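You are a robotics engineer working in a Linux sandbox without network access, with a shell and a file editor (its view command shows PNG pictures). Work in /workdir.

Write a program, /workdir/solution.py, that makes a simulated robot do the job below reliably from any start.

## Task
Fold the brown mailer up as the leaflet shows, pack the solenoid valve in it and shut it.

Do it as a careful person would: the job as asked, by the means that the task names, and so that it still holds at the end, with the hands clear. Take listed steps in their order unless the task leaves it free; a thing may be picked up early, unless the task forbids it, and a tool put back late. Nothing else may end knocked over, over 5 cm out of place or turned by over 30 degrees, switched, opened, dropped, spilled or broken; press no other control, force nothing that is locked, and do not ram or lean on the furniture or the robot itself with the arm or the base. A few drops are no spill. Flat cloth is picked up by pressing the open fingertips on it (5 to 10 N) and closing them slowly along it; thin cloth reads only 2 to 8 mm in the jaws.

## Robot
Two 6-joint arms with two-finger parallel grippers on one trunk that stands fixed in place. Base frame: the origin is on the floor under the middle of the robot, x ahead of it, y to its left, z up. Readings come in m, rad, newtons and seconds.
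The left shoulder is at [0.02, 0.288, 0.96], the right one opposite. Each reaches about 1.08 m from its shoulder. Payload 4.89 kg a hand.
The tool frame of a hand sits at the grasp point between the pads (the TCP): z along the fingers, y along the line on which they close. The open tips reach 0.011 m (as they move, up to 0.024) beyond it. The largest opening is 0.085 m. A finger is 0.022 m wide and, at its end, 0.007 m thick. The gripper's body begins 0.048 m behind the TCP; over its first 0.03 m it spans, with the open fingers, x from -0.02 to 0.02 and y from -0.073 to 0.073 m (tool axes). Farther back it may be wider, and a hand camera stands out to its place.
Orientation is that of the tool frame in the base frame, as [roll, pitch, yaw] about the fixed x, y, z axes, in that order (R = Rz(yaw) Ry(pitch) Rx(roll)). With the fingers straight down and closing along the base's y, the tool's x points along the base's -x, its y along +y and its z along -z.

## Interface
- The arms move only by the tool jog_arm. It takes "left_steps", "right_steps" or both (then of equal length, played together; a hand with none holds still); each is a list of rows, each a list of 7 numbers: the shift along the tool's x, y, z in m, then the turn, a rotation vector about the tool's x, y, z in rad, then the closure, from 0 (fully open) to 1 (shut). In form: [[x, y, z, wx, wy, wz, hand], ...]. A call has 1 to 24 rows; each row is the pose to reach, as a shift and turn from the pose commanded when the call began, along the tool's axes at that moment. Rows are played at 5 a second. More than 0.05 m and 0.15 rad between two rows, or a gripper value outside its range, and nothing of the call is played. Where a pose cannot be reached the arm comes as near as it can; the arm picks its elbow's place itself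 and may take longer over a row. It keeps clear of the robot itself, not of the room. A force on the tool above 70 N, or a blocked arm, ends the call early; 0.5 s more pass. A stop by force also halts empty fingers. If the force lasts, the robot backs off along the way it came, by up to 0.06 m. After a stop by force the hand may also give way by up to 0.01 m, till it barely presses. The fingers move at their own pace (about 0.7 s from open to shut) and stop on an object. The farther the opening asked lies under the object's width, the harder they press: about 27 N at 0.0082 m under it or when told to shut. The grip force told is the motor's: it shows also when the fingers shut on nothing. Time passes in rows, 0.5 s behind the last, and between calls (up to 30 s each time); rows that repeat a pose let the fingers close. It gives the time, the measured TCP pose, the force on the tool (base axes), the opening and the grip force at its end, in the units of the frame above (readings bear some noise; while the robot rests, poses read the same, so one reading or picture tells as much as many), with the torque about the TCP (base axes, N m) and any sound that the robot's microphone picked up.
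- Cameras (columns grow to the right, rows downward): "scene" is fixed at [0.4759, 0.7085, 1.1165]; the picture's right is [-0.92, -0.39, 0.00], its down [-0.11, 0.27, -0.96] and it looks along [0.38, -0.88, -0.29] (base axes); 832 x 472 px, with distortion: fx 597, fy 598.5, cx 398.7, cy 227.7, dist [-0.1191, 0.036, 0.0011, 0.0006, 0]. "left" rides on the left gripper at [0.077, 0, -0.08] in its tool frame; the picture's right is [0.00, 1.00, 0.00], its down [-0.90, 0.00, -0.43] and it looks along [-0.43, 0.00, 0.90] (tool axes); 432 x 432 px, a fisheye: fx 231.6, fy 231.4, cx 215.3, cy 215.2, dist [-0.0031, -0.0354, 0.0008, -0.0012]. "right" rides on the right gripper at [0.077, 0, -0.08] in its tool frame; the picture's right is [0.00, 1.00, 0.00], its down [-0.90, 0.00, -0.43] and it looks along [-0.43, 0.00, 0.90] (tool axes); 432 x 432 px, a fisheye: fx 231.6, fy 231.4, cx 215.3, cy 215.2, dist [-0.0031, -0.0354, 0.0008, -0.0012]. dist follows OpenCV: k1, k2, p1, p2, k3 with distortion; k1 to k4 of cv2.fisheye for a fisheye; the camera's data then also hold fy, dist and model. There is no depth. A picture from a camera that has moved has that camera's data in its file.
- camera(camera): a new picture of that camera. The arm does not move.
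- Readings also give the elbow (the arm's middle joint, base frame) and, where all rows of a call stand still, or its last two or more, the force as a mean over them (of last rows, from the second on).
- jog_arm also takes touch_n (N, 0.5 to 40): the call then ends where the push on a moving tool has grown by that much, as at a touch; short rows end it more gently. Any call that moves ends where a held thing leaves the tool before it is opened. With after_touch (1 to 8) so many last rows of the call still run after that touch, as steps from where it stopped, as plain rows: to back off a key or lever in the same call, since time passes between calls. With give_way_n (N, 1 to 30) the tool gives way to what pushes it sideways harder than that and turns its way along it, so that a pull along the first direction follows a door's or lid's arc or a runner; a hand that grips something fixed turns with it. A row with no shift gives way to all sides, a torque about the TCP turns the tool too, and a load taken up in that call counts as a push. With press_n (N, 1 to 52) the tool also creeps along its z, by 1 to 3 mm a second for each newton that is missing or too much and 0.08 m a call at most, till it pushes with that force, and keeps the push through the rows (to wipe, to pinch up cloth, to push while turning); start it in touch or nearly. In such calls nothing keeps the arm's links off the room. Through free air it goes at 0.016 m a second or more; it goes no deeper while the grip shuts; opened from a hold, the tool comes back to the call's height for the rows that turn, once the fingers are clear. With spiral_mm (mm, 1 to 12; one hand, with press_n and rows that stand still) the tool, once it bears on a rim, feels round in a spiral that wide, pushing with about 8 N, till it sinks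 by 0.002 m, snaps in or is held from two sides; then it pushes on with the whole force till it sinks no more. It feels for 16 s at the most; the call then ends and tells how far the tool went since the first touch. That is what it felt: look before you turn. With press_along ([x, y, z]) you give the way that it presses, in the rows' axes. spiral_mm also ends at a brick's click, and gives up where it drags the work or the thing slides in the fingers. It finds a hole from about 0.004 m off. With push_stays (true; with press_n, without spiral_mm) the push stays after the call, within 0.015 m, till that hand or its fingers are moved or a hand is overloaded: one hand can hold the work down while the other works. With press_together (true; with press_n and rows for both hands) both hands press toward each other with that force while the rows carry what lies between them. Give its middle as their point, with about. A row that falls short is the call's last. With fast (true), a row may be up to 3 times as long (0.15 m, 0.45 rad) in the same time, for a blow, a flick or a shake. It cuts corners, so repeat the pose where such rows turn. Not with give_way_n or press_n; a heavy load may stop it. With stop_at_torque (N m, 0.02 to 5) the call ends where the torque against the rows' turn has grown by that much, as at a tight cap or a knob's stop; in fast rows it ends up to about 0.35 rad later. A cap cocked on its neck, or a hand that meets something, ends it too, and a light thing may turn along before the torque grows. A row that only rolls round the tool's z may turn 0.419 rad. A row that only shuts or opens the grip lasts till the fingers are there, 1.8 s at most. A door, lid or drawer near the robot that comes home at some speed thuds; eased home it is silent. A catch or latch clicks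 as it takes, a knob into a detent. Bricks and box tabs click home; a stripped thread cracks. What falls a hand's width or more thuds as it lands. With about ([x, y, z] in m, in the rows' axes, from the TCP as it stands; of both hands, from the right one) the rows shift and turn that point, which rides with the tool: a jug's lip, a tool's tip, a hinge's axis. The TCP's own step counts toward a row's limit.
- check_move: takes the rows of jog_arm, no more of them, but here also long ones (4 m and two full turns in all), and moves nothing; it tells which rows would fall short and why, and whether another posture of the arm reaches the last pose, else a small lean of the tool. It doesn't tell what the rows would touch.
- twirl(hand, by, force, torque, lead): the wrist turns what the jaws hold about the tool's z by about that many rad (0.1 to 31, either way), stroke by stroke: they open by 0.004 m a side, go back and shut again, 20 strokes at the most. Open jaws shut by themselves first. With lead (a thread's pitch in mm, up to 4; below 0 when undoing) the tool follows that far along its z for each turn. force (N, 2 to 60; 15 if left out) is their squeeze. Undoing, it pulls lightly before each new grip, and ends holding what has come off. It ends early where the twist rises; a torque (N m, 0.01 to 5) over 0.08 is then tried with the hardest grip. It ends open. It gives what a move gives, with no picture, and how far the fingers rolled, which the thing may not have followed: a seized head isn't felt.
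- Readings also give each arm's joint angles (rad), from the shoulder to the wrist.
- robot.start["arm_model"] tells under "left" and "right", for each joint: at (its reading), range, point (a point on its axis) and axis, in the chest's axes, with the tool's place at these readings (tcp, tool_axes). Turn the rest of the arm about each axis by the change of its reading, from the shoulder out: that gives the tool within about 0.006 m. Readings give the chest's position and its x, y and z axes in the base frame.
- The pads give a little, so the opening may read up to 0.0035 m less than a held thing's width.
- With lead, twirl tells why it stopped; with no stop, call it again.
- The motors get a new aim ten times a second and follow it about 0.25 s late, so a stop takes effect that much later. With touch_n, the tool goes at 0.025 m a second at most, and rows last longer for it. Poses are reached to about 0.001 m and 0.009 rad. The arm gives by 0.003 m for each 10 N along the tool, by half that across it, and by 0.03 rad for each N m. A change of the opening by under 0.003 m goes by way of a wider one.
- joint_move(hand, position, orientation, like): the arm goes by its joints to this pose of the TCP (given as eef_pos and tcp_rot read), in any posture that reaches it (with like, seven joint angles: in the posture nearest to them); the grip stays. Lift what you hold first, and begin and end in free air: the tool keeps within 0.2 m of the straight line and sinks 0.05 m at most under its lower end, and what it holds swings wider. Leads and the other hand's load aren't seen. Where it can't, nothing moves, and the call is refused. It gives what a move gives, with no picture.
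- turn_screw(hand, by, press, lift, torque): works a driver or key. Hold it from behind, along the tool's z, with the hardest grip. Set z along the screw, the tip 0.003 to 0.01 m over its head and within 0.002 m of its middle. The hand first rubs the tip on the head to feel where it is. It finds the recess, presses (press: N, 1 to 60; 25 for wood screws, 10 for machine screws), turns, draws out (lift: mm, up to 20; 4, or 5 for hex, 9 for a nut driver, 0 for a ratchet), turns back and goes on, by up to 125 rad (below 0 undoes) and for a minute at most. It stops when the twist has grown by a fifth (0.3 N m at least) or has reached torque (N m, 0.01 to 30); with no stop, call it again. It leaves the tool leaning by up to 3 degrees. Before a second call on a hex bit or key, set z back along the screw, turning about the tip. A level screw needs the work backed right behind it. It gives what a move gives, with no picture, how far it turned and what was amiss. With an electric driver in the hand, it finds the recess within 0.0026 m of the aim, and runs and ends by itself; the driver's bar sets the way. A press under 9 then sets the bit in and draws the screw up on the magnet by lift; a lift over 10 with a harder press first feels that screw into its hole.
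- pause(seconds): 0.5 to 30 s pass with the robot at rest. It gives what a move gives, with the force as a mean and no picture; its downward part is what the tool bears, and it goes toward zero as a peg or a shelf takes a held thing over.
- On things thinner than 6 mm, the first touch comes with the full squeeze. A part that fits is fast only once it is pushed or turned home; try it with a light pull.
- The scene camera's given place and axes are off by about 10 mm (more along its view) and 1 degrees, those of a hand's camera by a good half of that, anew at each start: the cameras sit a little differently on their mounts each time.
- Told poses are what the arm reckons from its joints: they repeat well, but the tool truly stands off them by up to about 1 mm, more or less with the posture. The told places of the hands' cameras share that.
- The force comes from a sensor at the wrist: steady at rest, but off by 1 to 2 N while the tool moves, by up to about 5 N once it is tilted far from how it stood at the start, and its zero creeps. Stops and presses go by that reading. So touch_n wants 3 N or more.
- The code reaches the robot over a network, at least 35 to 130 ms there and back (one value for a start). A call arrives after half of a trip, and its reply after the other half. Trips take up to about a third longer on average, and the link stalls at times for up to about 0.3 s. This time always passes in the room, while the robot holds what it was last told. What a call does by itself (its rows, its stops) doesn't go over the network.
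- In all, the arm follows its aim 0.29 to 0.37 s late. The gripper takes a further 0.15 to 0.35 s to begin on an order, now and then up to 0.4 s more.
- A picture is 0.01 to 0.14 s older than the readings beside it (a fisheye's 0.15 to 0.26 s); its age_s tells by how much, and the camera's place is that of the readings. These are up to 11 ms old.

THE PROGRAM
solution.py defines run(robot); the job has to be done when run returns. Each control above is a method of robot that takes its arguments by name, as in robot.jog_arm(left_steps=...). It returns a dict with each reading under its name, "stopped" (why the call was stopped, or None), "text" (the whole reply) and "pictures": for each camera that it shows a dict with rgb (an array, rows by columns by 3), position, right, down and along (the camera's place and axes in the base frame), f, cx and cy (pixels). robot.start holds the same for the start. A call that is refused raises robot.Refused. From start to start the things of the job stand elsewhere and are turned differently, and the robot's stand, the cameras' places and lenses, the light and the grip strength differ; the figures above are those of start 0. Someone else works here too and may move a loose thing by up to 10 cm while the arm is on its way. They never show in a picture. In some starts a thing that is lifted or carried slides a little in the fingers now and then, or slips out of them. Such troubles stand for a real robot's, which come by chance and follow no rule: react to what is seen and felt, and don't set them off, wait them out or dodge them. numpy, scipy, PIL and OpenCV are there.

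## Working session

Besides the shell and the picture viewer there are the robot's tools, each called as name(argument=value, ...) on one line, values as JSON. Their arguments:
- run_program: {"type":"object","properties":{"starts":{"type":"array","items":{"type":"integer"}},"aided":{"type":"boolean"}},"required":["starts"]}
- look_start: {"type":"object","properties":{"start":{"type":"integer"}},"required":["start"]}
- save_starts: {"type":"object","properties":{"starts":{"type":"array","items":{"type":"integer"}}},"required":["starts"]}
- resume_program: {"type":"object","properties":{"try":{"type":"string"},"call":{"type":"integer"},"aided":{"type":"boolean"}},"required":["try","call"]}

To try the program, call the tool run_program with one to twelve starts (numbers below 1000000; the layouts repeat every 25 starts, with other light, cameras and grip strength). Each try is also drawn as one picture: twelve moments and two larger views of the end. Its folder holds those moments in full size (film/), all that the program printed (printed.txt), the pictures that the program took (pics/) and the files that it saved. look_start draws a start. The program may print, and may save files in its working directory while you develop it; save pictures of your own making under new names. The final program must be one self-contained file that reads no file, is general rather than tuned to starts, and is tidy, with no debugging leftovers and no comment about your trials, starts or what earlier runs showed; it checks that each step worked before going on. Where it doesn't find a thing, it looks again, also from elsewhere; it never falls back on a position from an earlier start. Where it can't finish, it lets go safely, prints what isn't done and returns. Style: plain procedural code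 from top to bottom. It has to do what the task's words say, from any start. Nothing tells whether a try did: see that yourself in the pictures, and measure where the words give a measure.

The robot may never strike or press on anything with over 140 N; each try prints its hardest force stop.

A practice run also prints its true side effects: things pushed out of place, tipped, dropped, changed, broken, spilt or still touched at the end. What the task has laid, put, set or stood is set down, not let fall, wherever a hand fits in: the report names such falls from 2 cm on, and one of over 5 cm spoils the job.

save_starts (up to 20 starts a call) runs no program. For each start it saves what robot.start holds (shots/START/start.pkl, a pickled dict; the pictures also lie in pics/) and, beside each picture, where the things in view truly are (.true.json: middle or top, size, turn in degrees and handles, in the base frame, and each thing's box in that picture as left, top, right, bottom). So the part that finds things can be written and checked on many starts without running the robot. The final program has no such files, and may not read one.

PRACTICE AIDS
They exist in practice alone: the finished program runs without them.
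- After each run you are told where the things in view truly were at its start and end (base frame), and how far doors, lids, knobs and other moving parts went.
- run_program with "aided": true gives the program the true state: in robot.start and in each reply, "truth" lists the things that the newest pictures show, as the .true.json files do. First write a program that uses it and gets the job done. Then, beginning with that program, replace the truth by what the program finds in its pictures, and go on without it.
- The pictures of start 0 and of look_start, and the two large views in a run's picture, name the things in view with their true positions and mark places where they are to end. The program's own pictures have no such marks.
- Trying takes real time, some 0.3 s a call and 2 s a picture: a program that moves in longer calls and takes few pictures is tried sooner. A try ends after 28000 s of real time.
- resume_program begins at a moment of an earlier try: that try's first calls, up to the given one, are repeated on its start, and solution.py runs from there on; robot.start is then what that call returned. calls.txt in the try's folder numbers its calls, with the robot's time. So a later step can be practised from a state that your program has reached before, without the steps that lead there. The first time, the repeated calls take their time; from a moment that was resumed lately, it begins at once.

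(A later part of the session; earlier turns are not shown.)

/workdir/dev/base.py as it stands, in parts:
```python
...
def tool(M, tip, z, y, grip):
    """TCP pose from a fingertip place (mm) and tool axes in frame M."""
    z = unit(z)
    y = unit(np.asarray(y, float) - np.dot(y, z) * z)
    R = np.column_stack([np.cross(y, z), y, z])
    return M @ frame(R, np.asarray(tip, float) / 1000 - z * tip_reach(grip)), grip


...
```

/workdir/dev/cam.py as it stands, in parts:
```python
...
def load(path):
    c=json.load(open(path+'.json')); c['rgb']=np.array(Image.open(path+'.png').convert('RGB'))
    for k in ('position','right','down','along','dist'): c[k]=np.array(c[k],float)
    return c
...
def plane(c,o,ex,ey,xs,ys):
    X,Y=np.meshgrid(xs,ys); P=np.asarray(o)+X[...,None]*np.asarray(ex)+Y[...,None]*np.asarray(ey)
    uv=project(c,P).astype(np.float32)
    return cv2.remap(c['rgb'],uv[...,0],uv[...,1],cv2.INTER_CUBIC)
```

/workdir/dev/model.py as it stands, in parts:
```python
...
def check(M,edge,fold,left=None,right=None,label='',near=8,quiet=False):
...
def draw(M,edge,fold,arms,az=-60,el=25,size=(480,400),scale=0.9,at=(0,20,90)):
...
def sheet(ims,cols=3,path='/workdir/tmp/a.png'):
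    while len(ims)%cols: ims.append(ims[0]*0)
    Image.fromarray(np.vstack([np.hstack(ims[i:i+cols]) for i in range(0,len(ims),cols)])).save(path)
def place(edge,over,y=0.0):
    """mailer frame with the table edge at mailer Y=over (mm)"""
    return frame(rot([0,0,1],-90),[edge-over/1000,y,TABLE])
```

View /workdir/tmp/a.png

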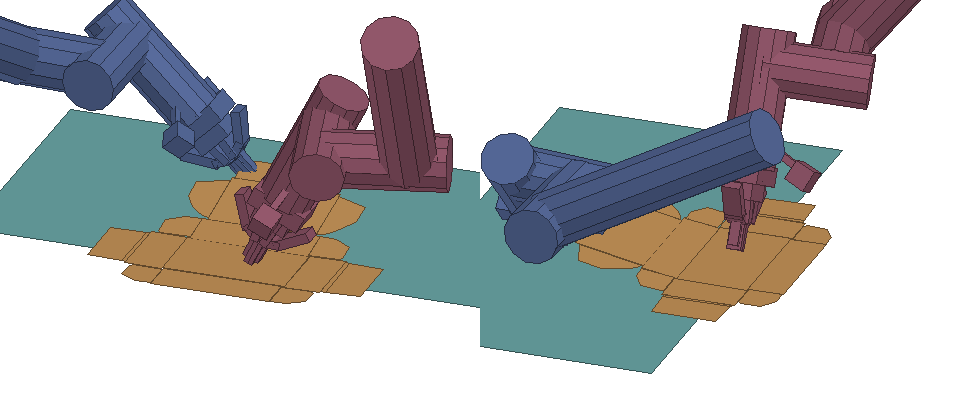

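```bash
cd /workdir; ls; ls runs dev
```

```text
__pycache__
dev
last.sh
mk.sh
pics
runs
shots
solution.py
start0
tmp
dev:
base.py
cam.py
card.py
e1.py
model.py

runs:
003_start1
004_start7
005_start7
006_start7
007_start7
008_start7
009_start7
010_start7
011_start7
012_start7
013_start7
```

```bash
cd /workdir; cat dev/base.py; cat dev/card.py; cat dev/e1.py
```

```text
import time, pickle, json, os
import numpy as np
import cv2
from scipy.spatial.transform import Rotation as Rot

HANDS = ('left', 'right')
S = {}
TABLE = 0.740


def log(*a):
    with open('log.txt', 'a') as f:
        print(*a, file=f)


def unit(v):
    v = np.asarray(v, float)
    return v / np.linalg.norm(v)


def frame(R, p):
    T = np.eye(4)
    T[:3, :3] = R
    T[:3, 3] = p
    return T


def rot(axis, deg):
    return Rot.from_rotvec(unit(axis) * np.radians(deg)).as_matrix()


def measured(hand):
    r = S['last']
    return frame(Rot.from_euler('xyz', r[hand + '_tcp_rot']).as_matrix(), r[hand + '_eef_pos'])


def force(hand):
    r = S['last']
    return np.array(r.get(hand + '_mean force', r[hand + '_ft_force']))


def begin(robot):
    S.update(robot=robot, last=robot.start, calls=0)
    S['aim'] = {h: measured(h) for h in HANDS}
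    S['grip'] = {h: float(np.clip(1 - robot.start[h + '_width'] / 0.085, 0, 1)) for h in HANDS}


def tip_reach(grip):
    side = 0.0427 * (1 - grip) - 0.0057
    return 0.011 + np.sqrt(0.0575 ** 2 - side ** 2) - 0.044


def tool(M, tip, z, y, grip):
    """TCP pose from a fingertip place (mm) and tool axes in frame M."""
    z = unit(z)
    y = unit(np.asarray(y, float) - np.dot(y, z) * z)
    R = np.column_stack([np.cross(y, z), y, z])
    return M @ frame(R, np.asarray(tip, float) / 1000 - z * tip_reach(grip)), grip


def between(A, B, t):
    w = Rot.from_matrix(A[:3, :3].T @ B[:3, :3]).as_rotvec()
    return frame(A[:3, :3] @ Rot.from_rotvec(w * t).as_matrix(), A[:3, 3] + t * (B[:3, 3] - A[:3, 3]))


def gap(A, B):
    return np.linalg.norm(A[:3, 3] - B[:3, 3]), Rot.from_matrix(A[:3, :3].T @ B[:3, :3]).magnitude()


def move(left=None, right=None, step=0.04, turn=0.14, rest=0, **options):
    ways = {h: (w if isinstance(w, list) else [w]) for h, w in zip(HANDS, (left, right)) if w is not None}
    n = max(len(w) for w in ways.values())
    rows = {h: [] for h in ways}
    at = {h: (S['aim'][h], S['grip'][h]) for h in ways}
    for i in range(n):
        to = {h: w[min(i, len(w) - 1)] for h, w in ways.items()}
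        k = 1
        for h in ways:
            d, a = gap(at[h][0], to[h][0])
            k = max(k, int(np.ceil(d / step - 1e-6)), int(np.ceil(a / turn - 1e-6)))
        for h in ways:
            for j in range(1, k + 1):
                rows[h].append((between(at[h][0], to[h][0], j / k), at[h][1] + (to[h][1] - at[h][1]) * j / k))
        at = to
    for h in ways:
        rows[h] += [rows[h][-1]] * rest
    total = len(next(iter(rows.values())))
    for i in range(0, total, 24):
        args = {}
        for h in ways:
            inv = np.linalg.inv(S['aim'][h])
            args[h + '_steps'] = [[*map(float, (inv @ T)[:3, 3]), *map(float, Rot.from_matrix((inv @ T)[:3, :3]).as_rotvec()), float(np.clip(g, 0, 1))]
                                  for T, g in rows[h][i:i + 24]]
        r = S['last'] = S['robot'].jog_arm(**args, **options)
        S['calls'] += 1
        odd = r['stopped'] or 'out of reach' in r['text'] or 'short' in r['text']
        for h in ways:
            S['aim'][h], S['grip'][h] = rows[h][i:i + 24][-1]
            if odd or 'press_n' in options:
                S['aim'][h] = measured(h)
        extra = [l for l in r['text'].split('\n') if not l.startswith(('clock', 'chest', 'left_', 'right_', 'left joints', 'right joints'))]
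        if extra or odd:
            log('   !', S['calls'], [e[:150] for e in extra])
        if odd:
            return False
    return True


def look(name):
    S['calls'] += 1
    r = S['robot'].camera(camera=name)
    if 'truth' in r:
        S['last']['truth'] = r['truth']
    return r['pictures'][name]


def wait(seconds):
    S['calls'] += 1
    S['last'] = S['robot'].pause(seconds=seconds)


SHORT = {'front wall': 'F', 'back wall': 'B', 'lid': 'lid', 'tuck flap': 'tuck', 'left front ear': 'LFe', 'right front ear': 'RFe', 'left back ear': 'LBe', 'right back ear': 'RBe',
         'left outer wall': 'Lo', 'left wall top': 'Lt', 'left inner wall': 'Li', 'right outer wall': 'Ro', 'right wall top': 'Rt', 'right inner wall': 'Ri', 'left lid wing': 'Lw', 'right lid wing': 'Rw'}


def truth():
    return {t['name']: t for t in S['last'].get('truth', [])}


def true_frame():
    t = truth()
    m = t['brown mailer']
    yaw = np.radians(m['yaw'])
    c = np.array(m['centre'])
    num = 0j
    for name, p in {'left outer wall': -93.2, 'right outer wall': 93.2, 'front wall': -54j, 'back wall': 54j}.items():
        if 'brown mailer ' + name in t:
            d = np.array(t['brown mailer ' + name]['pivot']) - c
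            num += complex(d[0], d[1]) * np.conj(p)
    if num != 0:
        yaw += 0.5 * np.angle(num * np.exp(-1j * yaw))
    return frame(rot([0, 0, 1], np.degrees(yaw)), [c[0], c[1], TABLE])


def show(label, M=None, hands=HANDS):
    t = truth()
    s = f"[{S['calls']} {S['last'].get('clock', 0):.0f}s] {label}:"
    if 'brown mailer' in t:
        m = t['brown mailer']
        s += f" box {m['centre']} y{m['yaw']:.0f} t{m['tilt']}"
    s += ' ' + ' '.join(f"{k}={t['brown mailer ' + n]['now']:.0f}" for n, k in SHORT.items() if 'brown mailer ' + n in t and abs(t['brown mailer ' + n]['now']) > 0.6)
    if M is not None:
        for h in hands:
            T = np.linalg.inv(M) @ measured(h)
            w = S['last'][h + '_width']
            tip = (T[:3, 3] + T[:3, 2] * tip_reach(1 - w / 0.0854)) * 1000
            s += f" | {h[0]} tip {np.round(tip, 1).tolist()} F {np.round(M[:3, :3].T @ force(h), 1).tolist()} w{w * 1000:.1f}"
    log(s)


def hold(h):
    return (S['aim'][h], S['grip'][h])
# Panels of the blank in mm, flat, in the mailer's frame (x right, y towards the lid):
# name -> (parent, a point of the crease, the crease's axis, outline).
def mirrored(half):
    return half + [(-x, y) for x, y in half[::-1]]


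def card_panels():
    panels = {'base': (None, None, None, mirrored([(93.2, -54), (93.2, 54)])),
              'front': ('base', (0, -54), (-1, 0, 0), mirrored([(90, -108.6), (90, -54)])),
              'back': ('base', (0, 54), (1, 0, 0), mirrored([(90, 54), (90, 108.5)])),
              'lid': ('back', (0, 108.5), (1, 0, 0), mirrored([(82, 108.5), (82, 213.5)])),
              'flap': ('lid', (0, 213.5), (1, 0, 0), mirrored([(78, 213.5), (78, 242), (75.5, 251.5), (68.5, 258.7), (59, 261.3)]))}
    ear = [(90, 57.2), (135, 57.2), (139.8, 61), (139.8, 91.5), (115, 106.3), (90, 107.2)]
    sides = {'front ear': ('front', 90, [(x, -y) for x, y in ear]),
             'back ear': ('back', 90, ear),
             'outer': ('base', 93.2, [(93.2, -55.3), (148.2, -55.3), (148.2, 55.3), (93.2, 55.3)]),
             'top': ('outer', 148.2, [(148.2, -51.5), (155, -51.5), (155, 51.5), (148.2, 51.5)]),
             'inner': ('top', 155, [(155, -51.5), (207.6, -48.7), (207.6, 48.7), (155, 51.5)]),
             'wing': ('lid', 82, [(82, 111.5), (92, 114.5), (102, 121.5), (111, 131.5), (120, 143.5), (128, 156), (128, 191), (82, 207)])}
    for side, s in (('left', -1), ('right', 1)):
        for name, (parent, x, outline) in sides.items():
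            parent = side + ' ' + parent if parent in sides else parent
            panels[side + ' ' + name] = (parent, (s * x, 0), (0, -s, 0), [(s * a, b) for a, b in outline])
    return panels


PANELS = card_panels()


def panel_frames(fold):
    """Where each panel's flat coordinates (mm, z = 0 in the card's middle) go when folded."""
    frames = {}
    for name, (parent, point, axis, _) in PANELS.items():
        if parent is None:
            frames[name] = frame(np.eye(3), [0, 0, 1.5])
        else:
            R, p = rot(axis, fold.get(name, 0.0)), np.array([*point, 0.0])
            frames[name] = frames[parent] @ frame(R, p - R @ p)
    return frames
def ang(n):
    return truth()['brown mailer ' + n]['now']

def run(robot):
    begin(robot)
    look('scene')
    M = true_frame()
    D = [0, 0, -1]
    move(right=[tool(M, [20, 20, 30], [-0.6, 0, -1], [0, -1, 0], 1), tool(M, [40, 18, 30], [-0.5, -0.15, -1], [-1, 0, 0], 1), tool(M, [40, 18, 10], [-0.5, -0.15, -1], [-1, 0, 0], 1)])
    move(right=hold('right'), rest=8, press_n=35, push_stays=True, press_along=list(S['aim']['right'][:3, :3].T @ D))
    Y = [-1, 0, 0]
    X0 = -30
    t = np.radians(50)
    Z = np.array([0, np.sin(t), -np.cos(t)])
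    up = np.array([0, np.cos(t), np.sin(t)])
    def at(a):
        b = np.radians(a)
        q = 44 if a < 60 else 44 - (a - 60) / 120 * 6
        p = np.array([X0, -54 - q * np.cos(b) - 1.5 * np.sin(b), 1.5 + q * np.sin(b) - 1.5 * np.cos(b)])
        return tool(M, p - 11 * up * np.clip((140 - a) / 15, -1, 1), Z, Y, 1)
    cur = 0
    for a, h in ((144, 0), (144, 0), (144, 2), (144, 5), (144, 10), (144, 25)):
        move(left=[at(b) for b in list(range(cur + 10, a, 10)) + [a]]); show('at %d' % a, M, ['left'])
        if h:
            wait(h); show('held %d' % h, M, [])
        back = 70
        move(left=[at(b) for b in range(a - 10, back - 1, -10)] + [at(back)]); show('  back %d' % back, M, ['left'])
        cur = back
    for k in range(2):
        wait(15); show('wait', M, [])
```

```bash
cd /workdir; cat dev/model.py; cat dev/cam.py; cat mk.sh last.sh
```

```text
import pickle, numpy as np, cv2
from PIL import Image
exec(open('/workdir/dev/base.py').read()); exec(open('/workdir/dev/card.py').read())
AM = pickle.load(open('/workdir/shots/0/start.pkl','rb'))['arm_model']
J=[0,1,3,4,5,6]
def fk(hand,q):
    m=AM[hand]; T=np.eye(4); pts=[]; axs=[]
    for k,j in enumerate(J):
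        p=np.array(m['point'][j])+[0,0,.96]; a=unit(m['axis'][j])
        pts.append(T[:3,:3]@p+T[:3,3]); axs.append(T[:3,:3]@a)
        R=Rot.from_rotvec(a*(q[k]-m['at'][j])).as_matrix()
        T=T@frame(R,p-R@p)
    A=Rot.from_matrix(np.array(m['tool_axes']).T).as_matrix()
    return T@frame(A,np.array(m['tcp'])+[0,0,.96]),np.array(pts),np.array(axs)
def home(hand): return np.array(AM[hand]['at'])[J]
def ik(hand,T,q=None):
    q=home(hand) if q is None else q.copy(); rg=np.array(AM[hand]['range'])[J]
    for it in range(80):
        F,p,a=fk(hand,q)
        e=np.r_[T[:3,3]-F[:3,3],0.3*Rot.from_matrix(T[:3,:3]@F[:3,:3].T).as_rotvec()]
        if np.linalg.norm(e)<1e-4: break
        Jm=np.vstack([np.cross(a,F[:3,3]-p).T,0.3*a.T])
        d=Jm.T@np.linalg.solve(Jm@Jm.T+1e-4*np.eye(6),e)
        q=np.clip(q+d*min(1,0.25/np.abs(d).max()),rg[:,0],rg[:,1])
    return q,np.linalg.norm(e)
def box(x,y,z): return ('box',frame(np.eye(3),[np.mean(x),np.mean(y),np.mean(z)]),np.abs([x[1]-x[0],y[1]-y[0],z[1]-z[0]])/2)
def bar(a,b,hx,t):
    a=np.array([0,*a]);b=np.array([0,*b]);z=unit(b-a);x=np.array([1.,0,0])
    return ('box',frame(np.column_stack([x,np.cross(z,x),z]),(a+b)/2),np.array([hx,t,np.linalg.norm(b-a)/2+t*0.6]))
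def gripper(g):
    h=42.7*(1-g); t=tip_reach(g)*1000; P={}
    th=np.arctan2(37,44)-np.arctan2(h-5.7,t-11+44)
    for s,n in((1,'+'),(-1,'-')):
        P['pad'+n]=box((-11,11),(s*h,s*(h+7.5)),(t-37.5,t))
        P['back'+n]=box((-7.5,7.5),(s*(h+7.5),s*(h+13.5)),(t-42,t-6))
        P['knuckle'+n]=bar((s*(h+9),t-44.5),(s*(h+25.5),t-51),13.5,6)
        P['spring'+n]=bar((s*13.2,-77),(s*(h+7.5),t-44.5),18,6)
        P['coupler'+n]=bar((s*(h+25.5),t-51),(s*(30.6+31.5*np.cos(th)+4.1*np.sin(th)),-83+31.5*np.sin(th)-4.1*np.cos(th)),13.5,7)
    P['palm']=box((-20,20),(-28,28),(-78,-48)); P['body']=box((-30,30),(-42,42),(-100,-72))
    P['cyl']=('cyl',frame(np.eye(3),[0,0,-195]),np.array([40,40,100]))
    c=frame(rot([0,1,0],-25.5),[84,0,-94]); P['camera']=('box',c,np.array([16,16,16]))
    P['strut']=('box',frame(rot([0,1,0],-28),[55,0,-115]),np.array([28,5,5]))
    P['bbox']=box((-56,-37),(-20,20),(-125,-85))
    return P
def cyl(a,b,r):
    z=unit(b-a);x=unit(np.cross(z,[0.3,0.5,0.81]))
    return ('cyl',frame(np.column_stack([x,np.cross(z,x),z]),(a+b)/2),np.array([r,r,np.linalg.norm(b-a)/2]))
def mm(T): T=T.copy(); T[:3,3]*=1000; return T
def arm(hand,T,g,q):
    P={n:(k,mm(T)@F,s) for n,(k,F,s) in gripper(g).items()}
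    _,p,a=fk(hand,q); p=p*1000
    w=p[5]+unit(p[5]-mm(T)[:3,3])*100
    P['w2']=cyl(w,p[4]+unit(p[4]-w)*55,40)
    P['w1']=cyl(p[4],p[3]+unit(p[3]-p[4])*58,42)
    P['fore']=cyl(p[3],p[2],43)
    P['upper']=cyl(p[2]+a[1]*0+ (p[1]-p[2])@a[1]*a[1],p[1],58)
    return P
def samples(prim,d=3.0):
    k,F,s=prim
    if k=='box':
        d=d if s.max()<32 else 6
        g=[np.linspace(-v,v,max(2,int(2*v/d)+1)) for v in s]; X=np.stack(np.meshgrid(*g,indexing='ij'),-1).reshape(-1,3)
        X=X[(np.abs(np.abs(X)-s)<1e-6).any(1)]
    else:
        t=np.linspace(0,2*np.pi,24,endpoint=False); z=np.linspace(-s[2],s[2],int(s[2]/6)+2)
        X=np.array([[s[0]*np.cos(a),s[0]*np.sin(a),b] for a in t for b in z]+[[0,0,s[2]],[0,0,-s[2]]])
    return X@F[:3,:3].T+F[:3,3]
def sdf(prim,X):
    k,F,s=prim; L=(X-F[:3,3])@F[:3,:3]
    d=np.abs(L)-s if k=='box' else np.stack([np.hypot(L[:,0],L[:,1])-s[0],np.abs(L[:,2])-s[2]],1)
    return np.linalg.norm(np.maximum(d,0),axis=1)+np.minimum(d.max(1),0)
_PS={}
def panel_points(n):
    if n not in _PS:
        o=np.array(PANELS[n][3],np.float32); lo,hi=o.min(0),o.max(0)
        G=np.stack(np.meshgrid(np.arange(lo[0],hi[0],3),np.arange(lo[1],hi[1],3)),-1).reshape(-1,2)
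        G=[p for p in G if cv2.pointPolygonTest(o,(float(p[0]),float(p[1])),False)>=0]
        for a,b in zip(o,np.roll(o,1,0)): G+=list(np.linspace(a,b,int(np.linalg.norm(a-b)/2)+2))
        _PS[n]=np.c_[np.array(G),np.zeros(len(G))]
    return _PS[n]
Q={h:home(h) for h in HANDS}
def check(M,edge,fold,left=None,right=None,label='',near=8,quiet=False):
    arms={}; out=[]
    for h,p in zip(HANDS,(left,right)):
        if p is None: continue
        q,e=ik(h,p[0],Q[h])
        if e>2e-3: q,e=ik(h,p[0])
        Q[h]=q; arms[h]=arm(h,p[0],p[1],q)
        if e>1e-3: out.append(f'{h[0]} UNREACH {e*1000:.0f} q{np.round(q,1)}')
        elif q[2]<0.35 or abs(np.sin(q[4]))<0.3 or abs(q[5])>2.9 or q[3]<-1 or q[3]>4.6: out.append(f'{h[0]} limit q{np.round(q,2)}')
        low=[]
        for n,pr in arms[h].items():
            X=samples(pr); d=sdf(box((edge*1000,1400),(-900,900),(710,740)),X).min(); low.append((d,n))
        d,n=min(low)
        if d<near and not n.startswith('pad'): out.append(f'{h[0]}:{n}-table {d:.0f}')
        elif d<1: out.append(f'{h[0]}:{n}-table {d:.0f}')
        for pn,F in panel_frames(fold).items():
            F=mm(M)@F; X=panel_points(pn)@F[:3,:3].T+F[:3,3]
            d,n=min((sdf(pr,X).min()-1.5,n) for n,pr in arms[h].items() if np.linalg.norm(pr[1][:3,3]-X.mean(0))<np.linalg.norm(pr[2])+150 or n=='pad+')
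            if d<near: out.append(f'{h[0]}:{n}~{pn} {d:.0f}')
    if len(arms)==2:
        XS={n:samples(p) for n,p in arms['left'].items()}
        d,a,b=min((sdf(pb,XS[a]).min(),a,b) for a,pa in arms['left'].items() for b,pb in arms['right'].items() if np.linalg.norm(pa[1][:3,3]-pb[1][:3,3])<np.linalg.norm(pa[2])+np.linalg.norm(pb[2])+80 or a==b=='cyl')
        out.append(f'HANDS {d:.0f} ({a},{b})' if d<40 else '')
    if not quiet: print(label,' | '.join(o for o in out if o))
    return arms
def draw(M,edge,fold,arms,az=-60,el=25,size=(480,400),scale=0.9,at=(0,20,90)):
    Mi=np.linalg.inv(mm(M)); faces=[]
    for n,F in panel_frames(fold).items():
        o=np.c_[np.array(PANELS[n][3]),np.zeros(len(PANELS[n][3]))]; faces.append((o@F[:3,:3].T+F[:3,3],(200,150,90)))
    for h,P in arms.items():
        for n,(k,F,s) in P.items():
            if n=='upper': continue
            F=Mi@F; col=(90,110,160) if h=='left' else (150,90,110)
            if k=='box':
                for i in range(3):
                    for sg in(-1,1):
                        c=np.zeros((4,3));c[:,i]=sg;c[:,(i+1)%3]=[-1,1,1,-1];c[:,(i+2)%3]=[-1,-1,1,1]
                        faces.append(((c*s)@F[:3,:3].T+F[:3,3],col))
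            else:
                t=np.linspace(0,2*np.pi,13);r=np.c_[np.cos(t),np.sin(t),0*t]
                for i in range(12): faces.append(((np.array([r[i]+[0,0,1],r[i+1]+[0,0,1],r[i+1]-[0,0,1],r[i]-[0,0,1]])*s)@F[:3,:3].T+F[:3,3],col))
                for sg in(-1,1): faces.append((((r[:12]+[0,0,sg])*s)@F[:3,:3].T+F[:3,3],col))
    t=np.array([[edge*1000,-400,739.5,1],[edge*1000,400,739.5,1],[1050,400,739.5,1],[1050,-400,739.5,1]])@Mi.T; faces.append((t[:,:3],(110,170,170)))
    a,e=np.radians([az,el]); v=np.array([np.cos(e)*np.cos(a),np.cos(e)*np.sin(a),np.sin(e)]); r=unit(np.cross([0,0,1],v)); u=np.cross(v,r)
    W,H=size; im=np.full((H,W,3),255,np.uint8); Z=np.full((H,W),-1e9); yy,xx=np.mgrid[:H,:W]
    for P,col in faces:
        P=P-at; q=np.c_[P@r*scale+W/2,H/2-P@u*scale,P@v]; n=sum(np.cross(q[i]-q[0],q[i+1]-q[0]) for i in range(1,len(q)-1))
        if abs(n[2])<1e-6: continue
        m=np.zeros((H,W),np.uint8); pts=np.round(q[:,:2]).astype(np.int32); cv2.fillPoly(m,[pts],1); cv2.polylines(m,[pts],True,2)
        i=np.nonzero(m); z=np.clip(q[0,2]-(n[0]*(i[1]-q[0,0])+n[1]*(i[0]-q[0,1]))/n[2],q[:,2].min(),q[:,2].max()); k=z>Z[i]; i=(i[0][k],i[1][k])
        Z[i]=z[k]; im[i]=(np.array(col)*(0.6+0.4*abs(unit(n)@unit([0.3,-0.5,1]))))[None]*np.where(m[i]==2,0.55,1)[:,None]
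    return im
def sheet(ims,cols=3,path='/workdir/tmp/a.png'):
    while len(ims)%cols: ims.append(ims[0]*0)
    Image.fromarray(np.vstack([np.hstack(ims[i:i+cols]) for i in range(0,len(ims),cols)])).save(path)
def place(edge,over,y=0.0):
    """mailer frame with the table edge at mailer Y=over (mm)"""
    return frame(rot([0,0,1],-90),[edge-over/1000,y,TABLE])
import numpy as np, cv2, json
from PIL import Image
def load(path):
    c=json.load(open(path+'.json')); c['rgb']=np.array(Image.open(path+'.png').convert('RGB'))
    for k in ('position','right','down','along','dist'): c[k]=np.array(c[k],float)
    return c
def project(c,P):
    P=np.asarray(P,float); d=P-c['position']
    x,y,z=d@c['right'],d@c['down'],d@c['along']
    k=c['dist']
    if c['model']=='fisheye':
        r=np.hypot(x,y)+1e-12; th=np.arctan2(r,z); t2=th*th
        td=th*(1+t2*(k[0]+t2*(k[1]+t2*(k[2]+t2*k[3]))))
        u,v=td*x/r,td*y/r
    else:
        a,b=x/z,y/z; r2=a*a+b*b; s=1+r2*(k[0]+r2*(k[1]+r2*k[4]))
        u=a*s+2*k[2]*a*b+k[3]*(r2+2*a*a); v=b*s+k[2]*(r2+2*b*b)+2*k[3]*a*b
    return np.stack([c['f']*u+c['cx'],c['fy']*v+c['cy']],-1)
def plane(c,o,ex,ey,xs,ys):
    X,Y=np.meshgrid(xs,ys); P=np.asarray(o)+X[...,None]*np.asarray(ex)+Y[...,None]*np.asarray(ey)
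    uv=project(c,P).astype(np.float32)
    return cv2.remap(c['rgb'],uv[...,0],uv[...,1],cv2.INTER_CUBIC)
#!/bin/bash
cd /workdir; cat dev/base.py > solution.py; for f in "$@"; do echo >> solution.py; echo >> solution.py; cat dev/$f.py >> solution.py; done; python3 -m py_compile solution.py
#!/bin/bash
ls -d /workdir/runs/*/ | sort | tail -${1:-1} | head -1
```

```bash
cd /workdir; ls shots/7 shots/7/pics start0/pics runs/010_start7 runs/010_start7/pics; cat runs/010_start7/calls.txt | cut -c1-200 | head -20; cat runs/010_start7/log.txt | cut -c1-260 | head -30; cat shots/7/pics/000_scene.true.json | head -c 3500
```

```text
runs/010_start7:
calls.txt
film
film.png
log.txt
pics
printed.txt
solution.py

runs/010_start7/pics:
000_left.json
000_left.png
000_right.json
000_right.png
000_scene.json
000_scene.png
009_scene.json
009_scene.png
011_scene.json
011_scene.png
041_scene.json
041_scene.png

shots/7:
pics
start.pkl

shots/7/pics:
000_left.json
000_left.png
000_left.true.json
000_right.json
000_right.png
000_right.true.json
000_scene.json
000_scene.png
000_scene.true.json

start0/pics:
000_left.json
000_left.png
000_right.json
000_right.png
000_scene.json
000_scene.png
1 4.1 s jog_arm
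2 6.2 s jog_arm
3 8.9 s jog_arm
4 9.8 s jog_arm
5 13.0 s jog_arm
6 15.5 s jog_arm
7 15.6 s camera
8 19.1 s jog_arm
9 19.1 s camera
10 21.0 s jog_arm
11 22.7 s jog_arm
12 24.4 s jog_arm
13 26.9 s jog_arm
14 30.0 s jog_arm
15 33.1 s jog_arm
16 36.8 s jog_arm
17 40.5 s jog_arm
18 45.4 s jog_arm
19 49.7 s jog_arm
20 54.8 s jog_arm
[3 9s] slid: box [0.715, -0.052, 0.741] y-89 t0  | r tip [-51.6, -27.3, 2.9] F [1.7, 2.0, 6.4] w85.6
[8 19s] ready: box [0.715, -0.052, 0.741] y-89 t0 F=4 | l tip [-30.1, -105.7, -13.3] F [0.2, -0.7, 1.1] w0.0 | r tip [20.0, 19.8, 7.9] F [0.8, -3.3, 19.2] w0.0
[10 21s] at 10: box [0.716, -0.052, 0.742] y-90 t0 F=15 | l tip [-30.6, -105.0, -1.2] F [0.1, -0.1, -3.3] w0.0
[11 23s] at 20: box [0.716, -0.052, 0.742] y-90 t1 F=20 B=1 | l tip [-30.3, -103.4, 5.3] F [-1.4, -1.1, -3.1] w0.0
[12 24s] at 30: box [0.716, -0.052, 0.743] y-90 t1 F=28 B=1 | l tip [-30.1, -100.5, 13.3] F [-1.8, -0.6, -3.2] w0.0
[13 27s]   back 0: box [0.716, -0.052, 0.741] y-90 t0 F=11 | l tip [-30.3, -106.0, -8.3] F [-0.0, 0.8, 1.0] w0.0
[14 30s] at 45: box [0.716, -0.052, 0.742] y-90 t0 F=43 | l tip [-30.4, -94.0, 22.8] F [-0.9, -1.1, -3.8] w0.0
[15 33s]   back 0: box [0.716, -0.052, 0.741] y-90 t0 F=19 | l tip [-30.0, -105.7, -8.4] F [0.4, 1.0, 1.4] w0.0
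[16 37s] at 60: box [0.717, -0.052, 0.741] y-90 t0 F=57 | l tip [-30.7, -85.5, 29.8] F [-1.2, -3.3, -1.5] w0.0
[17 40s]   back 0: box [0.717, -0.052, 0.741] y-90 t0 F=27 | l tip [-29.9, -105.8, -8.5] F [0.3, 1.1, 1.3] w0.0
[18 45s] at 90: box [0.717, -0.052, 0.741] y-90 t0 F=85 | l tip [-30.1, -63.9, 38.0] F [-0.7, -3.0, 2.0] w0.0
[19 50s]   back 15: box [0.717, -0.052, 0.741] y-90 t0 F=43 | l tip [-30.4, -104.5, 3.4] F [-0.1, 0.9, 1.8] w0.0
[20 55s] at 110: box [0.717, -0.052, 0.741] y-90 t0 F=104 | l tip [-29.7, -48.9, 37.0] F [0.6, -2.5, 3.0] w0.0
[21 59s]   back 35: box [0.717, -0.052, 0.741] y-90 t0 F=53 | l tip [-30.1, -98.5, 17.0] F [-0.2, 1.5, 1.4] w0.0
[22 64s] at 130: box [0.717, -0.052, 0.741] y-90 t0 F=125 | l tip [-29.6, -34.6, 29.5] F [0.1, -1.4, 4.4] w0.0
[23 68s]   back 55: box [0.717, -0.052, 0.741] y-90 t0 F=64 | l tip [-30.1, -87.8, 28.6] F [-0.1, 1.4, 1.5] w0.0
   ! 24 ['stops so far: 1, the hardest at 70 N', 'stopped in row 20 (right hand): the force on the tool passed its limit at 70 N (the readings are from after the stop); the commanded pose is now the m']
[24 73s] at 150: box [0.724, -0.05, 0.741] y-93 t0 F=129 LFe=-1 RFe=-1 Ro=1 | l tip [-30.1, -18.8, 34.0] F [0.8, 0.2, 4.0] w0.0
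   ! 25 ['stops so far: 1, the hardest at 70 N']
[25 77s]   back 75: box [0.732, -0.05, 0.741] y-95 t0 F=70 LFe=-1 RFe=-1 | l tip [-29.8, -73.8, 33.9] F [-0.2, 1.1, 1.5] w0.0
[26 83s] wait: box [0.732, -0.05, 0.741] y-95 t0 F=70 LFe=-1 RFe=-1
[27 88s] wait: box [0.732, -0.05, 0.741] y-95 t0 F=70 LFe=-1 RFe=-1
[28 94s] wait: box [0.732, -0.05, 0.741] y-95 t0 F=70 LFe=-1 RFe=-1
{"time_s": 0.0, "things": [{"name": "brown mailer", "centre": [0.755, -0.081, 0.741], "size": [0.186, 0.108, 0.003], "yaw": -88.0, "tilt": 0, "foot_top_z": [0.74, 0.743], "box": [398, 283, 496, 357]}, {"name": "solenoid valve", "centre": [0.885, -0.391, 0.753], "size": [0.074, 0.059, 0.027], "yaw": -27.0, "tilt": 0, "foot_top_z": [0.74, 0.767], "box": [398, 213, 434, 236]}, {"name": "brown mailer inside", "top": [0.759, -0.081, 0.743], "size": [0.142, 0.081], "yaw": -88.0}, {"name": "brown mailer left front ear", "centre": [0.67, 0.029, 0.741], "handles": [[0.673, 0.048, 0.741]], "moves": "turns", "axis": [1.0, 0.04, 0.0], "pivot": [0.669, 0.006, 0.741], "now": -0.0, "shut_open": [90.0, 0.0], "box": [485, 354, 529, 383]}, {"name": "brown mailer left wall top", "centre": [0.748, 0.071, 0.741], "moves": "turns", "axis": [1.0, 0.04, 0.0], "pivot": [0.749, 0.067, 0.741], "now": 0.0, "shut_open": [90.0, 0.0], "box": [390, 370, 478, 385]}, {"name": "brown mailer left inner wall", "centre": [0.747, 0.101, 0.741], "handles": [[0.746, 0.121, 0.741]], "moves": "turns", "axis": [1.0, 0.04, 0.0], "pivot": [0.748, 0.074, 0.741], "now": 0.0, "shut_open": [90.0, 0.0], "box": [381, 372, 478, 416]}, {"name": "brown mailer left outer wall", "centre": [0.75, 0.04, 0.741], "moves": "turns", "axis": [1.0, 0.04, 0.0], "pivot": [0.751, 0.013, 0.741], "now": -0.0, "shut_open": [90.0, 0.0], "box": [387, 345, 486, 384]}, {"name":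 "brown mailer front wall", "centre": [0.674, -0.084, 0.741], "moves": "turns", "axis": [-0.04, 1.0, 0.0], "pivot": [0.701, -0.083, 0.741], "now": 0.0, "shut_open": [90.0, 0.0], "box": [485, 291, 531, 362]}, {"name": "brown mailer right front ear", "centre": [0.68, -0.198, 0.741], "handles": [[0.684, -0.216, 0.741]], "moves": "turns", "axis": [-1.0, -0.04, 0.0], "pivot": [0.677, -0.174, 0.741], "now": -0.0, "shut_open": [90.0, 0.0], "box": [497, 277, 531, 294]}, {"name": "brown mailer right inner wall", "centre": [0.763, -0.263, 0.741], "handles": [[0.763, -0.282, 0.741]], "moves": "turns", "axis": [-1.0, -0.04, 0.0], "pivot": [0.762, -0.236, 0.741], "now": 0.0, "shut_open": [90.0, 0.0], "box": [433, 255, 496, 273]}, {"name": "brown mailer right wall top", "centre": [0.761, -0.232, 0.741], "moves": "turns", "axis": [-1.0, -0.04, 0.0], "pivot": [0.761, -0.229, 0.741], "now": 0.0, "shut_open": [90.0, 0.0], "box": [432, 267, 496, 275]}, {"name": "brown mailer left back ear", "centre": [0.83, 0.036, 0.741], "handles": [[0.825, 0.054, 0.741]], "moves": "turns", "axis": [1.0, 0.04, 0.0], "pivot": [0.833, 0.013, 0.741], "now": 0.0, "shut_open": [90.0, 0.0], "box": [354, 339, 396, 366]}, {"name": "brown mailer right outer wall", "centre": [0.76, -0.202, 0.741], "moves": "turns", "axis": [-1.0, -0.04, 0.0], "pivot": [0.759, -0.174, 0.741], "now": -0.0, "shut_open": [90.0, 0.0], "box": [424, 268, 498, 290]}, {"name": "brown mailer back wall", "centre": [0.836, -0.077, 0.741], "moves": "turns", "axis": [0.04, -1.0, 0.0], "pivot": [0.809, -0.078, 0.741], "now": -0.0, "shut_open": [90.0, 0.0], "box": [355, 280, 423, 345]}, {"name": "brown mailer left lid wing", "centre": [0.913, 0.028, 0.741], "handles": [[0.923, 0.047, 0.741]], "moves": "turns", "axis": [1.0, 0.04, 0.0], "pivot": [0.911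, 0.008, 0.741], "now": 0.0, "shut_open": [90.0, 0.0], "box": [285, 327, 357, 351]}]}
```

View /workdir/shots/7/pics/000_scene.png

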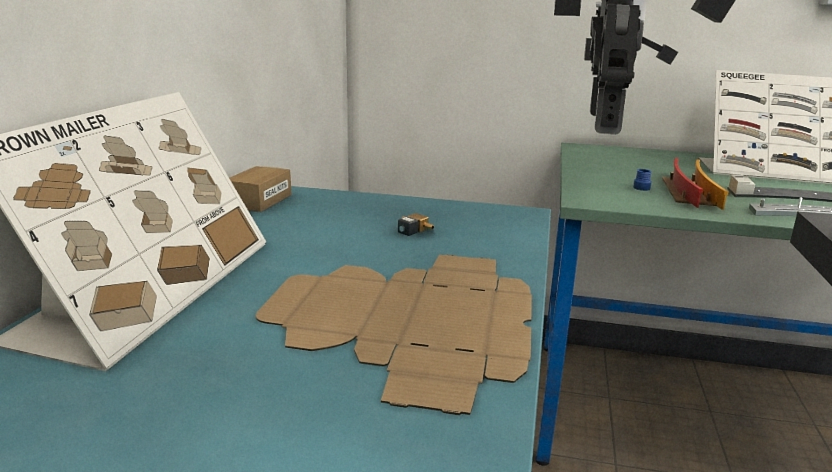

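```bash
cd /workdir; cat > tmp/edge.py <<'E'
import sys; sys.path.insert(0,'/workdir/dev')
from cam import *
ims=[]
for s in (7,):
  for h in ('left','right','scene'):
    c=load(f'/workdir/shots/{s}/pics/000_{h}')
    xs=np.arange(0.5,0.75,0.001); ys=np.arange(0.3,-0.5,-0.001)
    im=plane(c,[0,0,.74],[0,1,0],[1,0,0],ys,xs).astype(float)
    teal=(im[...,2]-im[...,0])
    for j in (100,250,400,550,700):
        col=teal[:,j-10:j+10].mean(1); print(h,round(ys[j],2),xs[np.argmax(np.diff(cv2.GaussianBlur(col,(1,5),1).ravel())[:140])])
E
python3 tmp/edge.py
cat > tmp/t1.py <<'E'
exec(open('/workdir/dev/model.py').read())
for edge in (0.55,0.68):
    M=place(edge,-30)
    ims=[]
    hold_=tool(M,[35,5,3+8],[-0.35,np.sin(np.radians(52)),-np.cos(np.radians(52))],[-1,0,0],1)
    for a in (8,30,60,90,115,135):
        b=np.radians(a); u=np.array([0,np.cos(b),np.sin(b)]); n=np.array([0,-np.sin(b),np.cos(b)])
        p=np.array([-108,54,1.5])+u*118-n*20
        w=tool(M,p,[0.8,0.25,-0.5],[0,1,0],1)
        arms=check(M,edge,{'back':a},w,hold_,label=f'{edge} {a}')
        ims.append(draw(M,edge,{'back':a},arms,az=-120,el=25,scale=0.8))
sheet(ims)
E
python3 tmp/t1.py
```

```text
left 0.2 0.6250000000000001
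left 0.05 0.6250000000000001
left -0.1 0.6240000000000001
left -0.25 0.537
left -0.4 0.542
right 0.2 0.5
right 0.05 0.6150000000000001
right -0.1 0.535
right -0.25 0.6150000000000001
right -0.4 0.6140000000000001
scene 0.2 0.6320000000000001
scene 0.05 0.6070000000000001
scene -0.1 0.5970000000000001
scene -0.25 0.5870000000000001
scene -0.4 0.5770000000000001
0.55 8 l:camera-table -15 | l:pad-~left wing -5 | r:pad--table 1 | r:pad-~base -2 | r:camera~front 7
0.55 30 l:pad+~left wing -5 | r:pad--table 1 | r:pad-~base -2 | r:camera~front 7
0.55 60 l:pad-~left wing -5 | r:pad--table 1 | r:pad-~base -2 | r:camera~front 7
0.55 90 l:back-~left wing -3 | r:pad--table 1 | r:pad-~base -2 | r:camera~front 7
0.55 115 l:back-~left wing 3 | r:pad--table 1 | r:pad-~base -2 | r:camera~front 7
0.55 135 l:back-~left wing 5 | r:pad--table 1 | r:pad-~base -2 | r:camera~front 7 | r:bbox~lid -7 | r:bbox~flap -9 | r:bbox~right wing -6
0.68 8 l:camera-table -15 | l:pad-~left wing -5 | r:pad--table 1 | r:pad-~base -2 | r:camera~front 7
0.68 30 l:pad+~left wing -5 | r:pad--table 1 | r:pad-~base -2 | r:camera~front 7
0.68 60 l:pad-~left wing -5 | r:pad--table 1 | r:pad-~base -2 | r:camera~front 7
0.68 90 l:back-~left wing -3 | r:pad--table 1 | r:pad-~base -2 | r:camera~front 7
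0.68 115 l:back-~left wing 3 | r:pad--table 1 | r:pad-~base -2 | r:camera~front 7
0.68 135 l:back-~left wing 5 | r:pad--table 1 | r:pad-~base -2 | r:camera~front 7 | r:bbox~lid -7 | r:bbox~flap -9 | r:bbox~right wing -6
```

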